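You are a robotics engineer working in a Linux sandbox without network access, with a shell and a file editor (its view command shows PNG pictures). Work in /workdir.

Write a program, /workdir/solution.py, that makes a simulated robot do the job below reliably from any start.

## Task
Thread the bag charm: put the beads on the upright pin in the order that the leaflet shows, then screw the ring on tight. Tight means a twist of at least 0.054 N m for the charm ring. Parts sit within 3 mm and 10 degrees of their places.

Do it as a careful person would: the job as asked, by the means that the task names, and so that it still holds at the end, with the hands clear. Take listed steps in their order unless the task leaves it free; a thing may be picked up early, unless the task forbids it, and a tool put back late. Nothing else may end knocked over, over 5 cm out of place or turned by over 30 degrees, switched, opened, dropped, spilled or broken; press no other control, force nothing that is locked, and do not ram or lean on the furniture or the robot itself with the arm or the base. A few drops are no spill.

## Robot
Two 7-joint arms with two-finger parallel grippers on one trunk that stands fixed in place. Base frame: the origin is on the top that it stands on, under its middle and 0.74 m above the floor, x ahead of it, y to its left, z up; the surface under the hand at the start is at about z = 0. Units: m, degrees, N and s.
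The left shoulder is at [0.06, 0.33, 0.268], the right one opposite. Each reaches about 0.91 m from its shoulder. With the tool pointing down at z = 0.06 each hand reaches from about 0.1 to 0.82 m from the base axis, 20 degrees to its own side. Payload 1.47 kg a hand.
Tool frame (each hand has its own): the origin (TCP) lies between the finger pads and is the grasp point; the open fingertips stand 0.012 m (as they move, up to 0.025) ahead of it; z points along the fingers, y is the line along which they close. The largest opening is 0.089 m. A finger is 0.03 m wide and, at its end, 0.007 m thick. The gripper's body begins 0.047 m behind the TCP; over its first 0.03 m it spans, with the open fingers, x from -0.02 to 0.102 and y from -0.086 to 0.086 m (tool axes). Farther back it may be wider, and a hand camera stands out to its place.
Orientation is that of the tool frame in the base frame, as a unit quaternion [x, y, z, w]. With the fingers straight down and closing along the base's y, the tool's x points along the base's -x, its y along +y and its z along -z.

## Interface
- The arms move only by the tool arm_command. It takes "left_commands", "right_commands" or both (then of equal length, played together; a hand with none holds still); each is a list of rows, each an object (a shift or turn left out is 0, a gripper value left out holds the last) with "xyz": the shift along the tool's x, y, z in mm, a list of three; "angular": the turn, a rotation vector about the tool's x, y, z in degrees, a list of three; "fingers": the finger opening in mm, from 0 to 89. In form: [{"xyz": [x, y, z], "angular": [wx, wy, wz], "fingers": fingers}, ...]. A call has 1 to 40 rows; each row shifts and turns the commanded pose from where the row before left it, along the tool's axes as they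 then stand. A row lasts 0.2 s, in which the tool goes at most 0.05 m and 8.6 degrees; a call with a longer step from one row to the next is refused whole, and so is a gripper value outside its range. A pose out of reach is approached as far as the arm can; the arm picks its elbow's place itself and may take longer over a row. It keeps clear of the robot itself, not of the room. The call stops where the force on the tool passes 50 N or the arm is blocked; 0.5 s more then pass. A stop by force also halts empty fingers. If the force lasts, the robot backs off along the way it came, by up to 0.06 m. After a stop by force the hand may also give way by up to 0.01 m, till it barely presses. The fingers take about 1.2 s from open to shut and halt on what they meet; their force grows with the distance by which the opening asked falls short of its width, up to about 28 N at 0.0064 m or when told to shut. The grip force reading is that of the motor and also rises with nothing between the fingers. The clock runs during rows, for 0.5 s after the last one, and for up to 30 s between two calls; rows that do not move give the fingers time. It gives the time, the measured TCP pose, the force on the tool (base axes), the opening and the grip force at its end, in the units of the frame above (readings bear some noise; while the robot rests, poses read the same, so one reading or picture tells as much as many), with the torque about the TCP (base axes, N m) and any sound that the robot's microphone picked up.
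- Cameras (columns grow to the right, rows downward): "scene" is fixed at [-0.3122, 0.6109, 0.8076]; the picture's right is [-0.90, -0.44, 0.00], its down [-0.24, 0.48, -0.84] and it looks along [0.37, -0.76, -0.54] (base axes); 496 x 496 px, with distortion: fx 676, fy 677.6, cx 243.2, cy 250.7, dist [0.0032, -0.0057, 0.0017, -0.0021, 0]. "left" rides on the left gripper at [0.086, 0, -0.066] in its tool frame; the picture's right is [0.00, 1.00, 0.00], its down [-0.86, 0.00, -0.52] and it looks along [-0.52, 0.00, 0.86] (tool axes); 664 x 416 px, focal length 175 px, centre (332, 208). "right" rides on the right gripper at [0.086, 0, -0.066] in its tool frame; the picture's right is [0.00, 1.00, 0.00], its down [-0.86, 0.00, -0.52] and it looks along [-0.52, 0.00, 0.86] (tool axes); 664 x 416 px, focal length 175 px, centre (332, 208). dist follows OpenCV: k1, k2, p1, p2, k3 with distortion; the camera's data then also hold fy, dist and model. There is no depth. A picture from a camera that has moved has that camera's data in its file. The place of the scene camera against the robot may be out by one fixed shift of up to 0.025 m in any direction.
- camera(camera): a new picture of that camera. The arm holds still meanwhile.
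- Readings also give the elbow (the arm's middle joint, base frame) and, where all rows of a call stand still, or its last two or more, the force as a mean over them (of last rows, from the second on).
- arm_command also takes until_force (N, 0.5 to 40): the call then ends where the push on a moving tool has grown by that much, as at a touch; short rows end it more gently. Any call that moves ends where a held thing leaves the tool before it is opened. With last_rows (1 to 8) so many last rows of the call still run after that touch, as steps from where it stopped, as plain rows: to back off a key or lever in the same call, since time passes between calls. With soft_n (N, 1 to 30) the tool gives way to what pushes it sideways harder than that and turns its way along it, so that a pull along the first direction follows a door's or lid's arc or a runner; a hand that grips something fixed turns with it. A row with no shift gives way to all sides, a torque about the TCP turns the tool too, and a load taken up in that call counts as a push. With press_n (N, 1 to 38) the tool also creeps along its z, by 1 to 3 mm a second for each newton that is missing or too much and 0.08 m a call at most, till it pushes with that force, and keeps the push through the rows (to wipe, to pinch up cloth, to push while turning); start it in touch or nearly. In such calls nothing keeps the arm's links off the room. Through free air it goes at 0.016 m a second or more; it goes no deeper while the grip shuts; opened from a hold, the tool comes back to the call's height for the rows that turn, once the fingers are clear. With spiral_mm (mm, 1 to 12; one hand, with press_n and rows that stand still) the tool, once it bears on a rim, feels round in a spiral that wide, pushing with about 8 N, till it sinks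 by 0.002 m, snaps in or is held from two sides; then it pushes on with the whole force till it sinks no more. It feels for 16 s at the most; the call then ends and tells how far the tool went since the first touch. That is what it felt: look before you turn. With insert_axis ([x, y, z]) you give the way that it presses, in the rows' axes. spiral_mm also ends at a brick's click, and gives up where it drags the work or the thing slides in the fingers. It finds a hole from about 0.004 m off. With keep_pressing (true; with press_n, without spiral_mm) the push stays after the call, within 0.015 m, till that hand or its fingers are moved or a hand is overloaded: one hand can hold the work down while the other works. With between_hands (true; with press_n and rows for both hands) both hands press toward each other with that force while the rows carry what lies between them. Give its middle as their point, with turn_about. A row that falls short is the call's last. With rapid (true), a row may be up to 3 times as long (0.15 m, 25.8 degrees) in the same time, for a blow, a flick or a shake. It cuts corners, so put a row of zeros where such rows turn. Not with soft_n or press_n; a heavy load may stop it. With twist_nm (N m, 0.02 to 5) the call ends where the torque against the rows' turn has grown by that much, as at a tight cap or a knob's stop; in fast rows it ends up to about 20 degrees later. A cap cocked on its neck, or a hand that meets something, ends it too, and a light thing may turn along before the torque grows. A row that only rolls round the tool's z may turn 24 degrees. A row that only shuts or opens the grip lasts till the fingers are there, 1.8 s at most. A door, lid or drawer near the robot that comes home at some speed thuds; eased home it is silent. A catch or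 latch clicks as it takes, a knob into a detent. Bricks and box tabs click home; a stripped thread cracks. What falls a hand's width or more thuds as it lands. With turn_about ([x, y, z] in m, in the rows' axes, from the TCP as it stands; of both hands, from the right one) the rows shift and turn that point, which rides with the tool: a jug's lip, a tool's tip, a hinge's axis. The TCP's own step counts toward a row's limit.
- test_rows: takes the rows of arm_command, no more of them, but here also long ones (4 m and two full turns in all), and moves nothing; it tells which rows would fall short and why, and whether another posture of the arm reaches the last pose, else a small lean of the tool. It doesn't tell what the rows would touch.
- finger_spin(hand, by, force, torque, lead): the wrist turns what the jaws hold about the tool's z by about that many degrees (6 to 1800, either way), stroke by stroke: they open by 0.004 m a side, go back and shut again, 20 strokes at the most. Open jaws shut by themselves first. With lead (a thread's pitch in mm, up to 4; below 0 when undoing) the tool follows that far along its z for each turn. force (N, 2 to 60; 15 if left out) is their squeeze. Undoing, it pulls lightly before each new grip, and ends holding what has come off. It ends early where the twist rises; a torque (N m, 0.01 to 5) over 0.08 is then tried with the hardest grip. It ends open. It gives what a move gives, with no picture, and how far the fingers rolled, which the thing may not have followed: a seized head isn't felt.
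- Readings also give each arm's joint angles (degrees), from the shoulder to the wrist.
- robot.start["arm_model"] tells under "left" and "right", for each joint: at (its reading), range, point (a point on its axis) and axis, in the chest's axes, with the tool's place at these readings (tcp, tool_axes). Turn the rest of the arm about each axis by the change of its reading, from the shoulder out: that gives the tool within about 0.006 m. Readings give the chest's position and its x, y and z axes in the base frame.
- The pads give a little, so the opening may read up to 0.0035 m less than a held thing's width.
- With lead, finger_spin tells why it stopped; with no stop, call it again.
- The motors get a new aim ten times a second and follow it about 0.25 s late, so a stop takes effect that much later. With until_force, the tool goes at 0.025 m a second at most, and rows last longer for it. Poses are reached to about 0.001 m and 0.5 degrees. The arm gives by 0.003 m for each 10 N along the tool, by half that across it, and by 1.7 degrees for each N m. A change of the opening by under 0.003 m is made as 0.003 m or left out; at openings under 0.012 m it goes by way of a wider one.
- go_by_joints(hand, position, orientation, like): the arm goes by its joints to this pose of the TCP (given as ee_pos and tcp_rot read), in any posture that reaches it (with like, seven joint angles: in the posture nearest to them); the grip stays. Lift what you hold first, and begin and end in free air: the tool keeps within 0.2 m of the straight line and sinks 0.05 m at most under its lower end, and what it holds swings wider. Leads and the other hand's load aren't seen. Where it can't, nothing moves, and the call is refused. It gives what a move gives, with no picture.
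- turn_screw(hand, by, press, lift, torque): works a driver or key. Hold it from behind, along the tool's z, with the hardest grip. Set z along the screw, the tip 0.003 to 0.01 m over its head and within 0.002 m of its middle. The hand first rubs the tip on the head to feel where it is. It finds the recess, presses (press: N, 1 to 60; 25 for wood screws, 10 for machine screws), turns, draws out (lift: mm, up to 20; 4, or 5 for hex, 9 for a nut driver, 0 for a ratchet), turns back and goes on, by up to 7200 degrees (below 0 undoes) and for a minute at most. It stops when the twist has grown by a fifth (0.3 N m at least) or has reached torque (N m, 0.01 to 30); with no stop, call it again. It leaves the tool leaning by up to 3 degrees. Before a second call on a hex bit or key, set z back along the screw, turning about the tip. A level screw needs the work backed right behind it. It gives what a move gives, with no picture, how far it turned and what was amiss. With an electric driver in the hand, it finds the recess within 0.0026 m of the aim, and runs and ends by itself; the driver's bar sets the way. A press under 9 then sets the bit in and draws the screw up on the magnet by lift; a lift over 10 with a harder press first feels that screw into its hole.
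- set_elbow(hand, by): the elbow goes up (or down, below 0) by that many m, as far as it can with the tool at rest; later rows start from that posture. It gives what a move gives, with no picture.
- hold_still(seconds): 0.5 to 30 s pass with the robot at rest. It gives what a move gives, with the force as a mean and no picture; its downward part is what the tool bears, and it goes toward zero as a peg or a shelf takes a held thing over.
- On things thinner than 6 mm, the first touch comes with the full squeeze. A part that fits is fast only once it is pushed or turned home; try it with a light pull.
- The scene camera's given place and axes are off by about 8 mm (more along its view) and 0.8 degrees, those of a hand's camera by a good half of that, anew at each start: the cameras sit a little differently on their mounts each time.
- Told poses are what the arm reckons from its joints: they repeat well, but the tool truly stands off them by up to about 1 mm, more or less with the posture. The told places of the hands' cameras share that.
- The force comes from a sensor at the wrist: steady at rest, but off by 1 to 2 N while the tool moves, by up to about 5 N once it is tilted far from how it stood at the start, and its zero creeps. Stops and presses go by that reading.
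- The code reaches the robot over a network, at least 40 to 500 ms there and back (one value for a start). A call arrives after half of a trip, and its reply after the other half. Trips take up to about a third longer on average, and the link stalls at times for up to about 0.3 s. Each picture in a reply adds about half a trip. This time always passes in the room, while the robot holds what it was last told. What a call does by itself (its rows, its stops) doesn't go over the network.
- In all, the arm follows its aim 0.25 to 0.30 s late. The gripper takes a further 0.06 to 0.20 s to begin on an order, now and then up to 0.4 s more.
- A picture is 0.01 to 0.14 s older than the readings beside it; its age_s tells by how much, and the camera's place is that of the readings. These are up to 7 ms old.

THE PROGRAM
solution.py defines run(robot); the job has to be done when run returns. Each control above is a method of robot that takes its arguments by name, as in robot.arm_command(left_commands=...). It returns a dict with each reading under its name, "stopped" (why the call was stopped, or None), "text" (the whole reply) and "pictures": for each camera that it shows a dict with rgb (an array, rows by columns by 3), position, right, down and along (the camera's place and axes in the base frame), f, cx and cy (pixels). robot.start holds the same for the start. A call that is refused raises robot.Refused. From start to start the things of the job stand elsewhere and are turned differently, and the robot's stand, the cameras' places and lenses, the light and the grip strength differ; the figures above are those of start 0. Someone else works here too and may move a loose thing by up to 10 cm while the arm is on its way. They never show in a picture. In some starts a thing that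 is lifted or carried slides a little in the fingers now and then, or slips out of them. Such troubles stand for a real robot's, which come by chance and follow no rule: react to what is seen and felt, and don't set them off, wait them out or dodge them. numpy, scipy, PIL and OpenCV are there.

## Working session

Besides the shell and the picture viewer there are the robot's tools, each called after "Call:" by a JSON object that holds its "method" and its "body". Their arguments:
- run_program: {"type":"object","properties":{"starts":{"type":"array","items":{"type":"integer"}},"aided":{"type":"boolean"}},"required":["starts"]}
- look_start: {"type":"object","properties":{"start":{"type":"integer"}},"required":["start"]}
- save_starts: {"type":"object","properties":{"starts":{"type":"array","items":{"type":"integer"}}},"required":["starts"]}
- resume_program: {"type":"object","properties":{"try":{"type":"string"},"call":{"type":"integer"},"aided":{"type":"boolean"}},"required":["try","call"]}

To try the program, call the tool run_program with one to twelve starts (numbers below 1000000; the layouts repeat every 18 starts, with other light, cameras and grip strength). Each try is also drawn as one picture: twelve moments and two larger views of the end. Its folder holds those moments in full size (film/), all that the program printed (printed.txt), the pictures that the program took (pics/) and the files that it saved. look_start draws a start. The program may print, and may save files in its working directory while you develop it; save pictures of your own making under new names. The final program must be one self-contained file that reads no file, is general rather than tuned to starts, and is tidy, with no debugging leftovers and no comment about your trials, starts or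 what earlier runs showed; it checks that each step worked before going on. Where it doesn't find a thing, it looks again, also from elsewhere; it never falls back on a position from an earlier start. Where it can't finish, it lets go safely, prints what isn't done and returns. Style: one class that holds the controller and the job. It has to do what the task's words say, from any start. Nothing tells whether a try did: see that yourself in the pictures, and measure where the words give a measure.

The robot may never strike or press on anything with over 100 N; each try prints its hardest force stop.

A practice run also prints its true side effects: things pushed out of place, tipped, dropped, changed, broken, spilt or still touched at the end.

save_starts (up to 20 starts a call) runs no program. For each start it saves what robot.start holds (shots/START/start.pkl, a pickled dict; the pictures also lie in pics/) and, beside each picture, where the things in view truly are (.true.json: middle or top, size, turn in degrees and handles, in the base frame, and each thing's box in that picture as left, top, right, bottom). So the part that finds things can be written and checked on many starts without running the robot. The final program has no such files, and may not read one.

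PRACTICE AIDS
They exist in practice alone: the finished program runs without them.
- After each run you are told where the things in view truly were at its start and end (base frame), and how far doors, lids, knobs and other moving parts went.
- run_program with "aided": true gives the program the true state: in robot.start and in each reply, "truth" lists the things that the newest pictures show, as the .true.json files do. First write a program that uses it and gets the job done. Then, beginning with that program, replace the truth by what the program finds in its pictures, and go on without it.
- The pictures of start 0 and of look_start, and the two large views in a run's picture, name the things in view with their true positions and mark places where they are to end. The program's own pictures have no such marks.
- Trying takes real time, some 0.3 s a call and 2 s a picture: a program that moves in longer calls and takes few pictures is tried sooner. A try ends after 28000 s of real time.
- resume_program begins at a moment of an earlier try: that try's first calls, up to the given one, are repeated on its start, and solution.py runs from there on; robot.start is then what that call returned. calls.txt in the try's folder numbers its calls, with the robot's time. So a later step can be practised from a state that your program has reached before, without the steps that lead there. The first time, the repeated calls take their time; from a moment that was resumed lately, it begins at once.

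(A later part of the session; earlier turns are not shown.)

Call:
{"method": "run_program", "body": {"starts": [98,99,100,101,102,103,104,105,106,107,108,109]}}

```text
start 98: the program ran to its end; ended at 1012 s after 444 calls; force stops 0; side effects: none; picture: runs/054_start98/film.png
truly, at the start (base frame, m): gold flat bead middle [0.217, -0.146, 0.01], turned -84.0 degrees; teal round bead middle [0.109, -0.402, 0.013], turned -103.0 degrees; white round bead middle [0.122, -0.137, 0.013], turned -111.0 degrees; pink square bead middle [0.217, -0.453, 0.013], turned -98.0 degrees; purple round bead middle [0.113, -0.185, 0.013], turned -105.0 degrees; white round bead middle [0.153, -0.408, 0.013], turned -81.0 degrees; red round bead middle [0.186, -0.159, 0.013], turned -92.0 degrees; gold flat bead middle [0.117, -0.438, 0.01], turned -86.0 degrees; charm ring middle [0.202, -0.404, 0.022], turned -93.0 degrees; pink gift box right front ear middle [0.047, -0.776, 0.002], turned to -0.0 degrees (shut 90.0, open 0.0); powder compact middle [0.086, -0.62, 0.009], turned -90.0 degrees; pink gift box wall top middle [0.156, -0.743, 0.002], turned to -0.0 degrees (shut 90.0, open 0.0); pink gift box inner wall middle [0.156, -0.713, 0.002], turned to -0.0 degrees (shut 90.0, open 0.0); pink gift box front wall middle [0.156, -0.774, 0.002], turned to -0.0 degrees (shut 90.0, open 0.0); pink gift box right side middle [0.047, -0.868, 0.002], turned to -0.0 degrees (shut 90.0, open 0.0); bag charm leaflet middle [0.445, -0.269, 0.133], turned -93.0 degrees
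truly, at the end (base frame, m): gold flat bead middle [0.176, -0.29, 0.037], turned -65.0 degrees; teal round bead middle [0.176, -0.291, 0.048], turned -73.0 degrees; white round bead middle [0.176, -0.291, 0.062], turned -93.0 degrees; pink square bead middle [0.176, -0.291, 0.075], turned 0.0 degrees; purple round bead middle [0.176, -0.291, 0.089], turned -84.0 degrees; white round bead middle [0.176, -0.291, 0.103], turned -38.0 degrees; red round bead middle [0.176, -0.291, 0.117], turned -83.0 degrees; gold flat bead middle [0.176, -0.291, 0.128], turned -2.0 degrees; charm ring middle [0.176, -0.29, 0.15], turned -8.0 degrees; charm pin middle [0.176, -0.29, 0.073], turned -91.0 degrees; black round bead middle [0.156, -0.19, 0.013], turned -90.0 degrees; yellow square bead middle [0.156, -0.44, 0.013], turned -90.0 degrees; bag charm leaflet middle [0.445, -0.269, 0.133], turned -93.0 degrees; mascara carton middle [0.206, -0.62, 0.009], turned -87.0 degrees; powder compact middle [0.086, -0.62, 0.009], turned -90.0 degrees
truly, parts that move: pink gift box right front ear turns from 90 (shut) to 0 (open) degrees: -0 at the start, -0 to -0 on the way, -0 at the end; pink gift box wall top turns from 90 (shut) to 0 (open) degrees: -0 at the start, -0 to -0 on the way, -0 at the end; pink gift box inner wall turns from 90 (shut) to 0 (open) degrees: -0 at the start, -0 to -0 on the way, -0 at the end; pink gift box front wall turns from 90 (shut) to 0 (open) degrees: -0 at the start, -0 to -0 on the way, -0 at the end; pink gift box right side turns from 90 (shut) to 0 (open) degrees: -0 at the start, -0 to -0 on the way, -0 at the end; pink gift box left front ear turns from 90 (shut) to 0 (open) degrees: -0 at the start, -0 to -0 on the way, -0 at the end
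Done: the beads are on the pin, and the ring bore a twist of 0.21 N m.

start 99: the program ran to its end; ended at 982 s after 441 calls; force stops 0; side effects: none; picture: runs/054_start99/film.png
truly, at the start (base frame, m): gold flat bead middle [0.215, -0.152, 0.01], turned -81.0 degrees; teal round bead middle [0.116, -0.406, 0.013], turned -84.0 degrees; white round bead middle [0.129, -0.157, 0.013], turned -87.0 degrees; pink square bead middle [0.214, -0.445, 0.013], turned -98.0 degrees; purple round bead middle [0.108, -0.2, 0.013], turned -89.0 degrees; white round bead middle [0.15, -0.397, 0.013], turned -88.0 degrees; red round bead middle [0.216, -0.199, 0.013], turned -87.0 degrees; gold flat bead middle [0.094, -0.437, 0.01], turned -89.0 degrees; charm ring middle [0.198, -0.387, 0.022], turned -82.0 degrees; bag charm leaflet middle [0.35, -0.26, 0.133], turned -87.0 degrees; pink gift box right front ear middle [0.047, -0.776, 0.002], turned to -0.0 degrees (shut 90.0, open 0.0); powder compact middle [0.086, -0.62, 0.009], turned -90.0 degrees; pink gift box wall top middle [0.156, -0.743, 0.002], turned to -0.0 degrees (shut 90.0, open 0.0); pink gift box inner wall middle [0.156, -0.713, 0.002], turned to -0.0 degrees (shut 90.0, open 0.0); pink gift box front wall middle [0.156, -0.774, 0.002], turned to -0.0 degrees (shut 90.0, open 0.0); pink gift box right side middle [0.047, -0.868, 0.002], turned to -0.0 degrees (shut 90.0, open 0.0)
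truly, at the end (base frame, m): gold flat bead middle [0.176, -0.29, 0.037], turned -118.0 degrees; teal round bead middle [0.177, -0.29, 0.048], turned -70.0 degrees; white round bead middle [0.176, -0.291, 0.062], turned -75.0 degrees; pink square bead middle [0.177, -0.29, 0.075], turned 89.0 degrees; purple round bead middle [0.176, -0.29, 0.089], turned -84.0 degrees; white round bead middle [0.176, -0.29, 0.103], turned -51.0 degrees; red round bead middle [0.176, -0.291, 0.117], turned -117.0 degrees; gold flat bead middle [0.176, -0.29, 0.128], turned -6.0 degrees; charm ring middle [0.176, -0.29, 0.15], turned 62.0 degrees; charm pin middle [0.176, -0.29, 0.073], turned -91.0 degrees; bag charm leaflet middle [0.35, -0.26, 0.133], turned -87.0 degrees; black round bead middle [0.156, -0.19, 0.013], turned -90.0 degrees; yellow square bead middle [0.156, -0.44, 0.013], turned -90.0 degrees; mascara carton middle [0.206, -0.62, 0.009], turned -87.0 degrees; powder compact middle [0.086, -0.62, 0.009], turned -90.0 degrees; pink gift box inner wall middle [0.156, -0.713, 0.002], turned to -0.0 degrees (shut 90.0, open 0.0)
truly, parts that move: pink gift box right front ear turns from 90 (shut) to 0 (open) degrees: -0 at the start, -0 to -0 on the way, -0 at the end; pink gift box wall top turns from 90 (shut) to 0 (open) degrees: -0 at the start, -0 to -0 on the way, -0 at the end; pink gift box inner wall turns from 90 (shut) to 0 (open) degrees: -0 at the start, -0 to -0 on the way, -0 at the end; pink gift box front wall turns from 90 (shut) to 0 (open) degrees: -0 at the start, -0 to -0 on the way, -0 at the end; pink gift box right side turns from 90 (shut) to 0 (open) degrees: -0 at the start, -0 to -0 on the way, -0 at the end; pink gift box left front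 ear turns from 90 (shut) to 0 (open) degrees: -0 at the start, -0 to -0 on the way, -0 at the end
Done: the beads are on the pin, and the ring bore a twist of 0.11 N m.

start 100: the program ran to its end; ended at 1281 s after 503 calls; force stops 0; side effects: none; picture: runs/054_start100/film.png
truly, at the start (base frame, m): gold flat bead middle [0.188, -0.145, 0.01], turned -93.0 degrees; teal round bead middle [0.117, -0.405, 0.013], turned -102.0 degrees; white round bead middle [0.146, -0.134, 0.013], turned -106.0 degrees; pink square bead middle [0.202, -0.423, 0.013], turned -87.0 degrees; purple round bead middle [0.114, -0.18, 0.013], turned -93.0 degrees; white round bead middle [0.168, -0.388, 0.013], turned -122.0 degrees; red round bead middle [0.216, -0.19, 0.013], turned -90.0 degrees; gold flat bead middle [0.124, -0.44, 0.01], turned -97.0 degrees; charm ring middle [0.215, -0.382, 0.022], turned -92.0 degrees; bag charm leaflet middle [0.394, -0.182, 0.133], turned -103.0 degrees; pink gift box right front ear middle [0.047, -0.776, 0.002], turned to -0.0 degrees (shut 90.0, open 0.0); powder compact middle [0.086, -0.62, 0.009], turned -90.0 degrees; pink gift box wall top middle [0.156, -0.743, 0.002], turned to -0.0 degrees (shut 90.0, open 0.0); pink gift box inner wall middle [0.156, -0.713, 0.002], turned to -0.0 degrees (shut 90.0, open 0.0); pink gift box front wall middle [0.156, -0.774, 0.002], turned to -0.0 degrees (shut 90.0, open 0.0); pink gift box right side middle [0.047, -0.868, 0.002], turned to -0.0 degrees (shut 90.0, open 0.0)
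truly, at the end (base frame, m): gold flat bead middle [0.175, -0.29, 0.037], turned -89.0 degrees; teal round bead middle [0.176, -0.29, 0.048], turned 33.0 degrees; white round bead middle [0.176, -0.289, 0.062], turned -37.0 degrees; pink square bead middle [0.176, -0.29, 0.075], turned 84.0 degrees; purple round bead middle [0.175, -0.29, 0.089], turned -86.0 degrees; white round bead middle [0.175, -0.29, 0.103], turned -56.0 degrees; red round bead middle [0.175, -0.29, 0.117], turned -77.0 degrees; gold flat bead middle [0.175, -0.29, 0.128], turned -133.0 degrees; charm ring middle [0.176, -0.29, 0.15], turned 87.0 degrees; charm pin middle [0.176, -0.29, 0.073], turned -91.0 degrees; black round bead middle [0.156, -0.19, 0.013], turned -90.0 degrees; bag charm leaflet middle [0.394, -0.182, 0.133], turned -103.0 degrees; yellow square bead middle [0.156, -0.44, 0.013], turned -90.0 degrees; mascara carton middle [0.206, -0.62, 0.009], turned -87.0 degrees; powder compact middle [0.086, -0.62, 0.009], turned -90.0 degrees
truly, parts that move: pink gift box right front ear turns from 90 (shut) to 0 (open) degrees: -0 at the start, -0 to -0 on the way, -0 at the end; pink gift box wall top turns from 90 (shut) to 0 (open) degrees: -0 at the start, -0 to -0 on the way, -0 at the end; pink gift box inner wall turns from 90 (shut) to 0 (open) degrees: -0 at the start, -0 to -0 on the way, -0 at the end; pink gift box front wall turns from 90 (shut) to 0 (open) degrees: -0 at the start, -0 to -0 on the way, -0 at the end; pink gift box right side turns from 90 (shut) to 0 (open) degrees: -0 at the start, -0 to -0 on the way, -0 at the end; pink gift box left front ear turns from 90 (shut) to 0 (open) degrees: -0 at the start, -0 to -0 on the way, -0 at the end
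Done: the beads are on the pin, and the ring bore a twist of 0.11 N m.

start 101: the program ran to its end; ended at 1280 s after 524 calls; force stops 0; side effects: none; picture: runs/054_start101/film.png
truly, at the start (base frame, m): gold flat bead middle [0.198, -0.157, 0.01], turned -74.0 degrees; teal round bead middle [0.113, -0.396, 0.013], turned -88.0 degrees; white round bead middle [0.14, -0.14, 0.013], turned -99.0 degrees; pink square bead middle [0.206, -0.44, 0.013], turned -90.0 degrees; purple round bead middle [0.104, -0.202, 0.013], turned -88.0 degrees; white round bead middle [0.153, -0.378, 0.013], turned -96.0 degrees; red round bead middle [0.188, -0.193, 0.013], turned -92.0 degrees; gold flat bead middle [0.114, -0.431, 0.01], turned -106.0 degrees; charm ring middle [0.206, -0.399, 0.022], turned -101.0 degrees; pink gift box right front ear middle [0.047, -0.776, 0.002], turned to -0.0 degrees (shut 90.0, open 0.0); pink gift box wall top middle [0.156, -0.743, 0.002], turned to -0.0 degrees (shut 90.0, open 0.0); pink gift box inner wall middle [0.156, -0.713, 0.002], turned to -0.0 degrees (shut 90.0, open 0.0); powder compact middle [0.086, -0.62, 0.009], turned -90.0 degrees; pink gift box front wall middle [0.156, -0.774, 0.002], turned to -0.0 degrees (shut 90.0, open 0.0); pink gift box right side middle [0.047, -0.868, 0.002], turned to -0.0 degrees (shut 90.0, open 0.0); mascara carton middle [0.206, -0.62, 0.009], turned -87.0 degrees
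truly, at the end (base frame, m): gold flat bead middle [0.176, -0.29, 0.037], turned 46.0 degrees; teal round bead middle [0.177, -0.29, 0.048], turned 43.0 degrees; white round bead middle [0.177, -0.289, 0.062], turned -68.0 degrees; pink square bead middle [0.176, -0.29, 0.075], turned -92.0 degrees; purple round bead middle [0.176, -0.29, 0.089], turned -83.0 degrees; white round bead middle [0.177, -0.29, 0.103], turned 20.0 degrees; red round bead middle [0.177, -0.29, 0.117], turned -62.0 degrees; gold flat bead middle [0.177, -0.29, 0.128], turned 70.0 degrees; charm ring middle [0.176, -0.29, 0.15], turned 78.0 degrees; charm pin middle [0.176, -0.29, 0.073], turned -91.0 degrees; black round bead middle [0.156, -0.19, 0.013], turned -90.0 degrees; bag charm leaflet middle [0.383, -0.237, 0.133], turned -106.0 degrees; yellow square bead middle [0.156, -0.44, 0.013], turned -90.0 degrees; mascara carton middle [0.206, -0.62, 0.009], turned -87.0 degrees; powder compact middle [0.086, -0.62, 0.009], turned -90.0 degrees
truly, parts that move: pink gift box right front ear turns from 90 (shut) to 0 (open) degrees: -0 at the start, -0 to -0 on the way, -0 at the end; pink gift box wall top turns from 90 (shut) to 0 (open) degrees: -0 at the start, -0 to -0 on the way, -0 at the end; pink gift box inner wall turns from 90 (shut) to 0 (open) degrees: -0 at the start, -0 to -0 on the way, -0 at the end; pink gift box front wall turns from 90 (shut) to 0 (open) degrees: -0 at the start, -0 to -0 on the way, -0 at the end; pink gift box right side turns from 90 (shut) to 0 (open) degrees: -0 at the start, -0 to -0 on the way, -0 at the end; pink gift box left front ear turns from 90 (shut) to 0 (open) degrees: -0 at the start, -0 to -0 on the way, -0 at the end
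Done: the beads are on the pin, and the ring bore a twist of 0.20 N m.

start 102: the program ran to its end; ended at 1573 s after 669 calls; force stops 0; side effects: none; picture: runs/054_start102/film.png
truly, at the start (base frame, m): gold flat bead middle [0.198, -0.157, 0.01], turned -104.0 degrees; teal round bead middle [0.112, -0.401, 0.013], turned -98.0 degrees; pink square bead middle [0.187, -0.439, 0.013], turned -96.0 degrees; white round bead middle [0.148, -0.387, 0.013], turned -103.0 degrees; red round bead middle [0.205, -0.19, 0.013], turned -92.0 degrees; gold flat bead middle [0.126, -0.441, 0.01], turned -73.0 degrees; charm ring middle [0.197, -0.393, 0.022], turned -86.0 degrees; bag charm leaflet middle [0.453, -0.266, 0.133], turned -83.0 degrees; pink gift box right front ear middle [0.047, -0.776, 0.002], turned to -0.0 degrees (shut 90.0, open 0.0); powder compact middle [0.086, -0.62, 0.009], turned -90.0 degrees; pink gift box wall top middle [0.156, -0.743, 0.002], turned to -0.0 degrees (shut 90.0, open 0.0); pink gift box inner wall middle [0.156, -0.713, 0.002], turned to -0.0 degrees (shut 90.0, open 0.0); pink gift box front wall middle [0.156, -0.774, 0.002], turned to -0.0 degrees (shut 90.0, open 0.0); pink gift box right side middle [0.047, -0.868, 0.002], turned to -0.0 degrees (shut 90.0, open 0.0); mascara carton middle [0.206, -0.62, 0.009], turned -87.0 degrees; pink gift box middle [0.156, -0.868, 0.002], turned 180.0 degrees
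truly, at the end (base frame, m): gold flat bead middle [0.176, -0.29, 0.037], turned -131.0 degrees; teal round bead middle [0.177, -0.29, 0.048], turned -65.0 degrees; white round bead middle [0.176, -0.29, 0.103], turned -102.0 degrees; pink square bead middle [0.176, -0.291, 0.075], turned 179.0 degrees; purple round bead middle [0.177, -0.29, 0.089], turned -73.0 degrees; white round bead middle [0.176, -0.29, 0.062], turned -72.0 degrees; red round bead middle [0.176, -0.29, 0.117], turned -78.0 degrees; gold flat bead middle [0.176, -0.29, 0.128], turned -104.0 degrees; charm ring middle [0.176, -0.29, 0.15], turned -11.0 degrees; charm pin middle [0.176, -0.29, 0.073], turned -91.0 degrees; black round bead middle [0.156, -0.19, 0.013], turned -90.0 degrees; yellow square bead middle [0.156, -0.44, 0.013], turned -90.0 degrees; bag charm leaflet middle [0.453, -0.266, 0.133], turned -83.0 degrees; mascara carton middle [0.206, -0.62, 0.009], turned -87.0 degrees; powder compact middle [0.086, -0.62, 0.009], turned -90.0 degrees
truly, parts that move: pink gift box right front ear turns from 90 (shut) to 0 (open) degrees: -0 at the start, -0 to -0 on the way, -0 at the end; pink gift box wall top turns from 90 (shut) to 0 (open) degrees: -0 at the start, -0 to -0 on the way, -0 at the end; pink gift box inner wall turns from 90 (shut) to 0 (open) degrees: -0 at the start, -0 to -0 on the way, -0 at the end; pink gift box front wall turns from 90 (shut) to 0 (open) degrees: -0 at the start, -0 to -0 on the way, -0 at the end; pink gift box right side turns from 90 (shut) to 0 (open) degrees: -0 at the start, -0 to -0 on the way, -0 at the end; pink gift box left front ear turns from 90 (shut) to 0 (open) degrees: -0 at the start, -0 to -0 on the way, -0 at the end
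Done: the beads are on the pin, and the ring bore a twist of 0.11 N m.

start 103: the program ran to its end; ended at 1983 s after 840 calls; force stops 0; side effects: none; picture: runs/054_start103/film.png
truly, at the start (base frame, m): gold flat bead middle [0.382, 0.221, 0.01], turned 45.0 degrees; teal round bead middle [0.62, 0.342, 0.013], turned 50.0 degrees; white round bead middle [0.424, 0.22, 0.013], turned 38.0 degrees; pink square bead middle [0.578, 0.461, 0.013], turned 45.0 degrees; purple round bead middle [0.465, 0.205, 0.013], turned 37.0 degrees; white round bead middle [0.584, 0.376, 0.013], turned 51.0 degrees; red round bead middle [0.396, 0.266, 0.013], turned 46.0 degrees; gold flat bead middle [0.651, 0.377, 0.01], turned 27.0 degrees; charm ring middle [0.567, 0.421, 0.022], turned 51.0 degrees; bag charm leaflet middle [0.292, 0.514, 0.133], turned 38.0 degrees; charm pin middle [0.504, 0.33, 0.073], turned 45.0 degrees; yellow square bead middle [0.624, 0.422, 0.013], turned 45.0 degrees; nail buffer block middle [0.338, -0.083, 0.045], turned 45.0 degrees; pink polish bottle middle [0.288, -0.132, 0.035], turned 45.0 degrees; black round bead middle [0.448, 0.245, 0.013], turned 45.0 degrees; mascara carton middle [0.716, 0.585, 0.009], turned 48.0 degrees
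truly, at the end (base frame, m): teal round bead middle [0.505, 0.33, 0.048], turned 35.0 degrees; white round bead middle [0.505, 0.331, 0.062], turned -63.0 degrees; pink square bead middle [0.504, 0.33, 0.075], turned 44.0 degrees; purple round bead middle [0.505, 0.33, 0.089], turned 49.0 degrees; white round bead middle [0.505, 0.33, 0.103], turned 38.0 degrees; red round bead middle [0.505, 0.33, 0.117], turned 75.0 degrees; gold flat bead middle [0.505, 0.33, 0.128], turned 34.0 degrees; charm ring middle [0.504, 0.33, 0.15], turned 85.0 degrees; charm pin middle [0.504, 0.33, 0.073], turned 44.0 degrees; black round bead middle [0.448, 0.245, 0.013], turned 45.0 degrees; yellow square bead middle [0.624, 0.422, 0.013], turned 45.0 degrees; nail buffer block middle [0.338, -0.083, 0.045], turned 45.0 degrees; bag charm leaflet middle [0.292, 0.514, 0.133], turned 38.0 degrees; pink polish bottle middle [0.288, -0.132, 0.035], turned 45.0 degrees; mascara carton middle [0.716, 0.585, 0.009], turned 48.0 degrees; powder compact middle [0.801, 0.5, 0.009], turned 45.0 degrees
truly, parts that move: pink gift box inner wall turns from 90 (shut) to 0 (open) degrees: -0 at the start, -0 to -0 on the way, -0 at the end; pink gift box wall top turns from 90 (shut) to 0 (open) degrees: -0 at the start, -0 to -0 on the way, -0 at the end
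Done: the beads are on the pin, and the ring bore a twist of 0.12 N m.

start 104: the program ran to its end; ended at 1185 s after 492 calls; force stops 0; side effects: none; picture: runs/054_start104/film.png
truly, at the start (base frame, m): gold flat bead middle [0.2, -0.156, 0.01], turned -78.0 degrees; teal round bead middle [0.114, -0.395, 0.013], turned -99.0 degrees; pink square bead middle [0.205, -0.45, 0.013], turned -82.0 degrees; white round bead middle [0.157, -0.39, 0.013], turned -86.0 degrees; red round bead middle [0.201, -0.197, 0.013], turned -78.0 degrees; gold flat bead middle [0.126, -0.446, 0.01], turned -108.0 degrees; charm ring middle [0.19, -0.384, 0.022], turned -100.0 degrees; bag charm leaflet middle [0.392, -0.224, 0.133], turned -81.0 degrees; pink gift box right front ear middle [0.047, -0.776, 0.002], turned to -0.0 degrees (shut 90.0, open 0.0); powder compact middle [0.086, -0.62, 0.009], turned -90.0 degrees; pink gift box wall top middle [0.156, -0.743, 0.002], turned to -0.0 degrees (shut 90.0, open 0.0); pink gift box inner wall middle [0.156, -0.713, 0.002], turned to -0.0 degrees (shut 90.0, open 0.0); pink gift box front wall middle [0.156, -0.774, 0.002], turned to -0.0 degrees (shut 90.0, open 0.0); pink gift box right side middle [0.047, -0.868, 0.002], turned to -0.0 degrees (shut 90.0, open 0.0); mascara carton middle [0.206, -0.62, 0.009], turned -87.0 degrees; pink gift box middle [0.156, -0.868, 0.002], turned 180.0 degrees
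truly, at the end (base frame, m): gold flat bead middle [0.175, -0.29, 0.037], turned -86.0 degrees; teal round bead middle [0.176, -0.29, 0.048], turned -75.0 degrees; white round bead middle [0.176, -0.29, 0.062], turned -135.0 degrees; pink square bead middle [0.176, -0.29, 0.075], turned 89.0 degrees; purple round bead middle [0.176, -0.29, 0.089], turned -24.0 degrees; white round bead middle [0.177, -0.29, 0.103], turned -46.0 degrees; red round bead middle [0.176, -0.29, 0.117], turned -79.0 degrees; gold flat bead middle [0.176, -0.29, 0.128], turned -34.0 degrees; charm ring middle [0.176, -0.29, 0.15], turned -36.0 degrees; charm pin middle [0.176, -0.29, 0.073], turned -91.0 degrees; black round bead middle [0.156, -0.19, 0.013], turned -90.0 degrees; bag charm leaflet middle [0.392, -0.224, 0.133], turned -81.0 degrees; yellow square bead middle [0.156, -0.44, 0.013], turned -90.0 degrees; mascara carton middle [0.206, -0.62, 0.009], turned -87.0 degrees; powder compact middle [0.086, -0.62, 0.009], turned -90.0 degrees
truly, parts that move: pink gift box right front ear turns from 90 (shut) to 0 (open) degrees: -0 at the start, -0 to -0 on the way, -0 at the end; pink gift box wall top turns from 90 (shut) to 0 (open) degrees: -0 at the start, -0 to -0 on the way, -0 at the end; pink gift box inner wall turns from 90 (shut) to 0 (open) degrees: -0 at the start, -0 to -0 on the way, -0 at the end; pink gift box front wall turns from 90 (shut) to 0 (open) degrees: -0 at the start, -0 to -0 on the way, -0 at the end; pink gift box right side turns from 90 (shut) to 0 (open) degrees: -0 at the start, -0 to -0 on the way, -0 at the end; pink gift box left front ear turns from 90 (shut) to 0 (open) degrees: -0 at the start, -0 to -0 on the way, -0 at the end
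Done: the beads are on the pin, and the ring bore a twist of 0.21 N m.

start 105: the program ran to its end; ended at 1257 s after 546 calls; force stops 0; side effects: none; picture: runs/054_start105/film.png
truly, at the start (base frame, m): gold flat bead middle [0.188, -0.147, 0.01], turned -93.0 degrees; teal round bead middle [0.117, -0.399, 0.013], turned -88.0 degrees; white round bead middle [0.115, -0.154, 0.013], turned -95.0 degrees; pink square bead middle [0.216, -0.438, 0.013], turned -100.0 degrees; purple round bead middle [0.102, -0.197, 0.013], turned -98.0 degrees; white round bead middle [0.152, -0.379, 0.013], turned -86.0 degrees; red round bead middle [0.202, -0.182, 0.013], turned -88.0 degrees; gold flat bead middle [0.12, -0.431, 0.01], turned -87.0 degrees; charm ring middle [0.19, -0.383, 0.022], turned -92.0 degrees; pink gift box right front ear middle [0.047, -0.776, 0.002], turned to -0.0 degrees (shut 90.0, open 0.0); pink gift box wall top middle [0.156, -0.743, 0.002], turned to -0.0 degrees (shut 90.0, open 0.0); pink gift box inner wall middle [0.156, -0.713, 0.002], turned to -0.0 degrees (shut 90.0, open 0.0); powder compact middle [0.086, -0.62, 0.009], turned -90.0 degrees; pink gift box front wall middle [0.156, -0.774, 0.002], turned to -0.0 degrees (shut 90.0, open 0.0); pink gift box right side middle [0.047, -0.868, 0.002], turned to -0.0 degrees (shut 90.0, open 0.0); mascara carton middle [0.206, -0.62, 0.009], turned -87.0 degrees
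truly, at the end (base frame, m): gold flat bead middle [0.176, -0.29, 0.037], turned -84.0 degrees; teal round bead middle [0.176, -0.29, 0.048], turned -64.0 degrees; white round bead middle [0.176, -0.29, 0.062], turned -100.0 degrees; pink square bead middle [0.176, -0.289, 0.075], turned -1.0 degrees; purple round bead middle [0.176, -0.29, 0.089], turned -101.0 degrees; white round bead middle [0.176, -0.289, 0.103], turned -81.0 degrees; red round bead middle [0.176, -0.289, 0.117], turned -74.0 degrees; gold flat bead middle [0.176, -0.289, 0.128], turned -20.0 degrees; charm ring middle [0.176, -0.29, 0.15], turned -23.0 degrees; charm pin middle [0.176, -0.29, 0.073], turned -91.0 degrees; black round bead middle [0.156, -0.19, 0.013], turned -90.0 degrees; yellow square bead middle [0.156, -0.44, 0.013], turned -90.0 degrees; bag charm leaflet middle [0.407, -0.199, 0.133], turned -76.0 degrees; mascara carton middle [0.206, -0.62, 0.009], turned -87.0 degrees; powder compact middle [0.086, -0.62, 0.009], turned -90.0 degrees
truly, parts that move: pink gift box right front ear turns from 90 (shut) to 0 (open) degrees: -0 at the start, -0 to -0 on the way, -0 at the end; pink gift box wall top turns from 90 (shut) to 0 (open) degrees: -0 at the start, -0 to -0 on the way, -0 at the end; pink gift box inner wall turns from 90 (shut) to 0 (open) degrees: -0 at the start, -0 to -0 on the way, -0 at the end; pink gift box front wall turns from 90 (shut) to 0 (open) degrees: -0 at the start, -0 to -0 on the way, -0 at the end; pink gift box right side turns from 90 (shut) to 0 (open) degrees: -0 at the start, -0 to -0 on the way, -0 at the end; pink gift box left front ear turns from 90 (shut) to 0 (open) degrees: -0 at the start, -0 to -0 on the way, -0 at the end
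Done: the beads are on the pin, and the ring bore a twist of 0.13 N m.

start 106: the program ran to its end; ended at 2361 s after 929 calls; force stops 0; side effects: none; picture: runs/054_start106/film.png
truly, at the start (base frame, m): gold flat bead middle [0.191, -0.136, 0.01], turned -104.0 degrees; teal round bead middle [0.109, -0.398, 0.013], turned -85.0 degrees; white round bead middle [0.128, -0.138, 0.013], turned -85.0 degrees; pink square bead middle [0.211, -0.427, 0.013], turned -85.0 degrees; purple round bead middle [0.097, -0.175, 0.013], turned -83.0 degrees; white round bead middle [0.141, -0.401, 0.013], turned -82.0 degrees; red round bead middle [0.216, -0.195, 0.013], turned -86.0 degrees; gold flat bead middle [0.108, -0.454, 0.01], turned -93.0 degrees; charm ring middle [0.191, -0.382, 0.022], turned -76.0 degrees; pink gift box right front ear middle [0.047, -0.776, 0.002], turned to -0.0 degrees (shut 90.0, open 0.0); powder compact middle [0.086, -0.62, 0.009], turned -90.0 degrees; pink gift box wall top middle [0.156, -0.743, 0.002], turned to -0.0 degrees (shut 90.0, open 0.0); pink gift box inner wall middle [0.156, -0.713, 0.002], turned to -0.0 degrees (shut 90.0, open 0.0); pink gift box front wall middle [0.156, -0.774, 0.002], turned to -0.0 degrees (shut 90.0, open 0.0); bag charm leaflet middle [0.454, -0.239, 0.133], turned -84.0 degrees; pink gift box right side middle [0.047, -0.868, 0.002], turned to -0.0 degrees (shut 90.0, open 0.0)
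truly, at the end (base frame, m): gold flat bead middle [0.176, -0.29, 0.037], turned -94.0 degrees; teal round bead middle [0.176, -0.29, 0.048], turned -61.0 degrees; white round bead middle [0.176, -0.29, 0.103], turned -11.0 degrees; pink square bead middle [0.176, -0.29, 0.075], turned -1.0 degrees; purple round bead middle [0.177, -0.29, 0.089], turned -22.0 degrees; white round bead middle [0.176, -0.29, 0.062], turned -45.0 degrees; red round bead middle [0.177, -0.29, 0.117], turned -82.0 degrees; gold flat bead middle [0.177, -0.29, 0.128], turned -49.0 degrees; charm ring middle [0.176, -0.29, 0.15], turned -21.0 degrees; charm pin middle [0.176, -0.29, 0.073], turned -91.0 degrees; black round bead middle [0.156, -0.19, 0.013], turned -90.0 degrees; yellow square bead middle [0.156, -0.44, 0.013], turned -90.0 degrees; bag charm leaflet middle [0.454, -0.239, 0.133], turned -84.0 degrees; mascara carton middle [0.206, -0.62, 0.009], turned -87.0 degrees; powder compact middle [0.086, -0.62, 0.009], turned -90.0 degrees
truly, parts that move: pink gift box right front ear turns from 90 (shut) to 0 (open) degrees: -0 at the start, -0 to -0 on the way, -0 at the end; pink gift box wall top turns from 90 (shut) to 0 (open) degrees: -0 at the start, -0 to -0 on the way, -0 at the end; pink gift box inner wall turns from 90 (shut) to 0 (open) degrees: -0 at the start, -0 to -0 on the way, -0 at the end; pink gift box front wall turns from 90 (shut) to 0 (open) degrees: -0 at the start, -0 to -0 on the way, -0 at the end; pink gift box right side turns from 90 (shut) to 0 (open) degrees: -0 at the start, -0 to -0 on the way, -0 at the end; pink gift box left front ear turns from 90 (shut) to 0 (open) degrees: -0 at the start, -0 to -0 on the way, -0 at the end; pink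 gift box left side turns from 90 (shut) to 0 (open) degrees: -0 at the start, -0 to -0 on the way, -0 at the end; pink gift box back wall turns from 90 (shut) to 0 (open) degrees: -0 at the start, -0 to -0 on the way, -0 at the end
Done: the beads are on the pin, and the ring bore a twist of 0.13 N m.

start 107: the program ran to its end; ended at 1197 s after 482 calls; force stops 0; side effects: none; picture: runs/054_start107/film.png
truly, at the start (base frame, m): gold flat bead middle [0.198, -0.139, 0.01], turned -100.0 degrees; teal round bead middle [0.113, -0.413, 0.013], turned -100.0 degrees; white round bead middle [0.134, -0.132, 0.013], turned -100.0 degrees; pink square bead middle [0.192, -0.44, 0.013], turned -84.0 degrees; purple round bead middle [0.092, -0.187, 0.013], turned -97.0 degrees; white round bead middle [0.145, -0.384, 0.013], turned -81.0 degrees; red round bead middle [0.197, -0.194, 0.013], turned -122.0 degrees; gold flat bead middle [0.109, -0.452, 0.01], turned -96.0 degrees; charm ring middle [0.187, -0.395, 0.022], turned -83.0 degrees; bag charm leaflet middle [0.438, -0.247, 0.133], turned -103.0 degrees; pink gift box right front ear middle [0.047, -0.776, 0.002], turned to -0.0 degrees (shut 90.0, open 0.0); powder compact middle [0.086, -0.62, 0.009], turned -90.0 degrees; pink gift box wall top middle [0.156, -0.743, 0.002], turned to -0.0 degrees (shut 90.0, open 0.0); pink gift box inner wall middle [0.156, -0.713, 0.002], turned to -0.0 degrees (shut 90.0, open 0.0); pink gift box front wall middle [0.156, -0.774, 0.002], turned to -0.0 degrees (shut 90.0, open 0.0); pink gift box right side middle [0.047, -0.868, 0.002], turned to -0.0 degrees (shut 90.0, open 0.0)
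truly, at the end (base frame, m): gold flat bead middle [0.176, -0.29, 0.037], turned -60.0 degrees; teal round bead middle [0.176, -0.29, 0.048], turned -69.0 degrees; white round bead middle [0.176, -0.29, 0.062], turned -61.0 degrees; pink square bead middle [0.176, -0.29, 0.075], turned 0.0 degrees; purple round bead middle [0.176, -0.29, 0.089], turned -49.0 degrees; white round bead middle [0.176, -0.289, 0.103], turned -92.0 degrees; red round bead middle [0.176, -0.289, 0.117], turned -91.0 degrees; gold flat bead middle [0.176, -0.289, 0.128], turned -59.0 degrees; charm ring middle [0.176, -0.29, 0.15], turned -8.0 degrees; charm pin middle [0.176, -0.29, 0.073], turned -91.0 degrees; black round bead middle [0.156, -0.19, 0.013], turned -90.0 degrees; yellow square bead middle [0.156, -0.44, 0.013], turned -90.0 degrees; bag charm leaflet middle [0.438, -0.247, 0.133], turned -103.0 degrees; mascara carton middle [0.206, -0.62, 0.009], turned -87.0 degrees; powder compact middle [0.086, -0.62, 0.009], turned -90.0 degrees
truly, parts that move: pink gift box right front ear turns from 90 (shut) to 0 (open) degrees: -0 at the start, -0 to -0 on the way, -0 at the end; pink gift box wall top turns from 90 (shut) to 0 (open) degrees: -0 at the start, -0 to -0 on the way, -0 at the end; pink gift box inner wall turns from 90 (shut) to 0 (open) degrees: -0 at the start, -0 to -0 on the way, -0 at the end; pink gift box front wall turns from 90 (shut) to 0 (open) degrees: -0 at the start, -0 to -0 on the way, -0 at the end; pink gift box right side turns from 90 (shut) to 0 (open) degrees: -0 at the start, -0 to -0 on the way, -0 at the end; pink gift box left front ear turns from 90 (shut) to 0 (open) degrees: -0 at the start, -0 to -0 on the way, -0 at the end
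Done: the beads are on the pin, and the ring bore a twist of 0.21 N m.

start 108: the program ran to its end; ended at 2452 s after 926 calls; force stops 0; side effects: none; picture: runs/054_start108/film.png
truly, at the start (base frame, m): gold flat bead middle [0.217, -0.149, 0.01], turned -92.0 degrees; teal round bead middle [0.117, -0.395, 0.013], turned -93.0 degrees; white round bead middle [0.161, -0.132, 0.013], turned -87.0 degrees; pink square bead middle [0.216, -0.449, 0.013], turned -86.0 degrees; purple round bead middle [0.096, -0.154, 0.013], turned -117.0 degrees; white round bead middle [0.153, -0.41, 0.013], turned -89.0 degrees; red round bead middle [0.192, -0.203, 0.013], turned -90.0 degrees; gold flat bead middle [0.119, -0.446, 0.01], turned -70.0 degrees; charm ring middle [0.202, -0.399, 0.022], turned -103.0 degrees; pink gift box right front ear middle [0.047, -0.776, 0.002], turned to -0.0 degrees (shut 90.0, open 0.0); powder compact middle [0.086, -0.62, 0.009], turned -90.0 degrees; pink gift box wall top middle [0.156, -0.743, 0.002], turned to -0.0 degrees (shut 90.0, open 0.0); pink gift box inner wall middle [0.156, -0.713, 0.002], turned to -0.0 degrees (shut 90.0, open 0.0); pink gift box front wall middle [0.156, -0.774, 0.002], turned to -0.0 degrees (shut 90.0, open 0.0); pink gift box right side middle [0.047, -0.868, 0.002], turned to -0.0 degrees (shut 90.0, open 0.0); mascara carton middle [0.206, -0.62, 0.009], turned -87.0 degrees
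truly, at the end (base frame, m): teal round bead middle [0.177, -0.29, 0.048], turned -69.0 degrees; white round bead middle [0.176, -0.29, 0.062], turned -88.0 degrees; pink square bead middle [0.175, -0.29, 0.075], turned -2.0 degrees; purple round bead middle [0.176, -0.29, 0.089], turned -92.0 degrees; white round bead middle [0.176, -0.29, 0.103], turned -61.0 degrees; red round bead middle [0.176, -0.289, 0.117], turned -81.0 degrees; gold flat bead middle [0.176, -0.289, 0.128], turned -38.0 degrees; charm ring middle [0.176, -0.29, 0.15], turned -6.0 degrees; charm pin middle [0.176, -0.29, 0.073], turned -91.0 degrees; black round bead middle [0.156, -0.19, 0.013], turned -90.0 degrees; bag charm leaflet middle [0.419, -0.29, 0.133], turned -90.0 degrees; yellow square bead middle [0.156, -0.44, 0.013], turned -90.0 degrees; mascara carton middle [0.206, -0.62, 0.009], turned -87.0 degrees; powder compact middle [0.086, -0.62, 0.009], turned -90.0 degrees
truly, parts that move: pink gift box right front ear turns from 90 (shut) to 0 (open) degrees: -0 at the start, -0 to -0 on the way, -0 at the end; pink gift box wall top turns from 90 (shut) to 0 (open) degrees: -0 at the start, -0 to -0 on the way, -0 at the end; pink gift box inner wall turns from 90 (shut) to 0 (open) degrees: -0 at the start, -0 to -0 on the way, -0 at the end; pink gift box front wall turns from 90 (shut) to 0 (open) degrees: -0 at the start, -0 to -0 on the way, -0 at the end; pink gift box right side turns from 90 (shut) to 0 (open) degrees: -0 at the start, -0 to -0 on the way, -0 at the end; pink gift box left front ear turns from 90 (shut) to 0 (open) degrees: -0 at the start, -0 to -0 on the way, -0 at the end; pink gift box left side turns from 90 (shut) to 0 (open) degrees: -0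 at the start, -0 to -0 on the way, -0 at the end
Done: the beads are on the pin, and the ring bore a twist of 0.10 N m.

start 109: the program ran to its end; ended at 984 s after 443 calls; force stops 0; side effects: none; picture: runs/054_start109/film.png
truly, at the start (base frame, m): gold flat bead middle [0.447, 0.186, 0.01], turned 63.0 degrees; teal round bead middle [0.633, 0.342, 0.013], turned 51.0 degrees; white round bead middle [0.398, 0.214, 0.013], turned 59.0 degrees; pink square bead middle [0.587, 0.468, 0.013], turned 44.0 degrees; purple round bead middle [0.486, 0.218, 0.013], turned 45.0 degrees; white round bead middle [0.603, 0.394, 0.013], turned 45.0 degrees; red round bead middle [0.398, 0.274, 0.013], turned 49.0 degrees; gold flat bead middle [0.65, 0.382, 0.01], turned 47.0 degrees; charm ring middle [0.56, 0.412, 0.022], turned 43.0 degrees; bag charm leaflet middle [0.334, 0.491, 0.133], turned 40.0 degrees; charm pin middle [0.504, 0.33, 0.073], turned 45.0 degrees; yellow square bead middle [0.624, 0.422, 0.013], turned 45.0 degrees; black round bead middle [0.448, 0.245, 0.013], turned 45.0 degrees; nail buffer block middle [0.338, -0.083, 0.045], turned 45.0 degrees; pink polish bottle middle [0.288, -0.132, 0.035], turned 45.0 degrees; mascara carton middle [0.716, 0.585, 0.009], turned 48.0 degrees
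truly, at the end (base frame, m): gold flat bead middle [0.505, 0.33, 0.037], turned -15.0 degrees; teal round bead middle [0.505, 0.33, 0.048], turned -11.0 degrees; white round bead middle [0.505, 0.33, 0.062], turned 145.0 degrees; pink square bead middle [0.505, 0.33, 0.075], turned 45.0 degrees; purple round bead middle [0.504, 0.33, 0.089], turned 54.0 degrees; white round bead middle [0.505, 0.33, 0.103], turned 40.0 degrees; red round bead middle [0.504, 0.33, 0.117], turned 55.0 degrees; gold flat bead middle [0.504, 0.33, 0.128], turned 47.0 degrees; charm ring middle [0.504, 0.33, 0.15], turned 52.0 degrees; charm pin middle [0.504, 0.33, 0.073], turned 44.0 degrees; black round bead middle [0.448, 0.245, 0.013], turned 45.0 degrees; bag charm leaflet middle [0.334, 0.491, 0.133], turned 40.0 degrees; yellow square bead middle [0.624, 0.422, 0.013], turned 45.0 degrees; nail buffer block middle [0.338, -0.083, 0.045], turned 45.0 degrees; mascara carton middle [0.716, 0.585, 0.009], turned 48.0 degrees; pink polish bottle middle [0.288, -0.132, 0.035], turned 45.0 degrees
truly, parts that move: pink gift box inner wall turns from 90 (shut) to 0 (open) degrees: -0 at the start, -0 to -0 on the way, -0 at the end; pink gift box wall top turns from 90 (shut) to 0 (open) degrees: -0 at the start, -0 to -0 on the way, -0 at the end
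Done: the beads are on the pin, and the ring bore a twist of 0.15 N m.
```

```bash
cd /workdir && cmp solution.py /tmp/final_052.py && echo same && wc -l solution.py && ls && cat dev/seq.py && cat dev/plain.py && python dev/seq.py 054
```

```text
same
1664 solution.py
dev
pics
runs
shots
solution.py
src
start0
summ.py
import sys; sys.path.insert(0,'dev')
from plain import *
for d in sorted(glob.glob('runs/%s_start*'%sys.argv[1]),key=lambda d:int(d.split('start')[1])):
    n=int(d.split('start')[1]); pin=np.array([0.504,0.33] if n%18 in(1,13) else [0.176,-0.29]); s=''
    for f,j,c in pics(d[5:]):
        p=np.array(j['position']); r=np.linalg.norm(p[:2]-pin)
        s+='s' if r<0.075 and 0.22<p[2]<0.25 else 'p' if p[2]<0.2 else 'L'
    print(n,s)
import sys,json,glob,cv2,numpy as np,re
# plain.py RUN first last out [cols] : the program's pictures, with the call they belong to
def pics(run):
    calls=[l.split() for l in open(f'runs/{run}/calls.txt') if 'camera' in l]
    F=sorted([f for f in glob.glob(f'runs/{run}/pics/*.png') if '/000_' not in f],key=lambda f:int(f.split('/')[-1].split('_')[0]))
    return [(f,json.load(open(f[:-4]+'.json')),c) for f,c in zip(F,calls)]
if __name__=='__main__':
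    run,a,b,out=sys.argv[1],int(sys.argv[2]),int(sys.argv[3]),sys.argv[4]; cols=int(sys.argv[5]) if len(sys.argv)>5 else 6
    ims=[]
    for i,(f,j,c) in list(enumerate(pics(run)))[a:b]:
        im=cv2.imread(f)[10:310,182:482]; im=cv2.resize(im,(1500//cols,1500//cols),interpolation=cv2.INTER_AREA if cols>5 else cv2.INTER_CUBIC)
        cv2.putText(im,'%d c%s t%s %s'%(i,c[0],c[1].split('.')[0],f.split('_')[-1][0]),(3,14),0,0.5,(0,0,255),2); ims.append(im)
        print(i,c[:2],f.split('/')[-1],j['position'],j['along'])
    while len(ims)%cols: ims.append(ims[0]*0)
    cv2.imwrite(out,np.vstack([np.hstack(ims[i:i+cols]) for i in range(0,len(ims),cols)]))
98 LLLpsspsspsspsspsspsspsspsspss
99 LLLpsspsspsspsspsspsspsspsspss
100 LLLpsspsspppssppsspsspsspsspLpsspss
101 LLLpsspppsspssppsspsspsspsspsspss
102 LLLpsspppssppsspLLpLpppppsspsspsspsspsspss
103 LLLpsspLLppppLLpsspLppppppsspsspssLLpppppLsppppppppppppLpssLLpsspsspsspsspss
104 LLLpssppsspsspsspsspsspsspsspss
105 LLLpssppsspssppppsspsspppsspsspsspss
106 LLLpsspLppsspLLLLpsspsspsspLLLLLLLLLLLLLLLLLLLLLLLLLLLLLLLLLLLLLLLLLLLLLLLLLLLLLLLLLLLLLLLLLLLLLLsLLLpsLpsspsspsspss
107 LLLpsspsspssppsspsspsspsspsspss
108 LLLpsspssLLLLpppLLLLpLpppLLLLLppLpLLLLLpppLpLLLLpLpLpLLLLppppsspsspsspsspsspsspsspss
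109 LLLpsspsspsspsspsspsspsspppsspss
```

```bash
cd /workdir && python dev/seq.py 052; grep -n "open(\|imwrite\|\.save(\|pickle\|truth\|print(" solution.py
```

```text
86 LLLpssppppsspLpspppppsspsspsspsspsspsspss
87 LLLpsspsspssppppsspssppsspsspsspss
88 LLLLLLLpsspppsspsspsspsspsspsspsspss
89 LLLpsspsspssppsspsspsspsspsspss
90 LLLpsspsspsLLpsspsspssppppppppppppLLLsLLLLLLLLLLLLLLpppppppLLLLpppppppppLLLLLppLpppsspsspsspss
91 LLLpsspsLLLsLLLLLLLLLLLLLLLLLLLLLLLLLLLLLLLLLLLLLLLLLLLLLLLLLLLLLLLLLLLLLLLLLLLLLLLLLLL
92 LLLpsspsspssppsspsspsspsspsspss
93 LLLpsspsspsLpsspsspsspppsspsspsspss
94 LLLpLpsspsspsspsspsspsspsspsspss
95 LLLpssLpsspppsspLLLLLLLLLLLLLLLLLLLLLLLLLLLLLLLLLLLLLLLLLLLLLLLsLLLLLLLLLLLLLLLLLLLLLLLLLLLLLLLL
96 LLLpsspsspsspsspsspsspppsspsspss
97 LLLpsspsspssppsspsspssppsppppppsspsspss
1644:        print(f"Done: the beads are on the pin, and the ring bore a twist of {twist:.2f} N m.")
1649:        print(f"Not done: {undone}. Reason: {reason}.")
```

```bash
cd /workdir && python dev/plain.py 054_start103 0 80 /tmp/m103.png 10 > /tmp/o103.txt; python dev/plain.py 054_start108 0 70 /tmp/m108.png 10 > /tmp/o108.txt; python dev/plain.py 054_start106 14 34 /tmp/m106a.png 10 > /tmp/o106a.txt; python dev/plain.py 054_start106 92 112 /tmp/m106b.png 10 > /tmp/o106b.txt; python dev/plain.py 054_start102 0 30 /tmp/m102.png 10 > /tmp/o102.txt; python -c "
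import cv2,numpy as np
cv2.imwrite('/tmp/m106.png',np.vstack([cv2.imread('/tmp/m106a.png'),cv2.imread('/tmp/m106b.png')]))"; for n in 98 99 100 101 102 103 104 105 106 107 108 109; do echo $n $(cat runs/054_start$n/printed.txt); done; ls runs/054_start103
```

```text
98 Done: the beads are on the pin, and the ring bore a twist of 0.21 N m.
99 Done: the beads are on the pin, and the ring bore a twist of 0.11 N m.
100 Done: the beads are on the pin, and the ring bore a twist of 0.11 N m.
101 Done: the beads are on the pin, and the ring bore a twist of 0.20 N m.
102 Done: the beads are on the pin, and the ring bore a twist of 0.11 N m.
103 Done: the beads are on the pin, and the ring bore a twist of 0.12 N m.
104 Done: the beads are on the pin, and the ring bore a twist of 0.21 N m.
105 Done: the beads are on the pin, and the ring bore a twist of 0.13 N m.
106 Done: the beads are on the pin, and the ring bore a twist of 0.13 N m.
107 Done: the beads are on the pin, and the ring bore a twist of 0.21 N m.
108 Done: the beads are on the pin, and the ring bore a twist of 0.10 N m.
109 Done: the beads are on the pin, and the ring bore a twist of 0.15 N m.
calls.txt
film
film.png
pics
printed.txt
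solution.py
```

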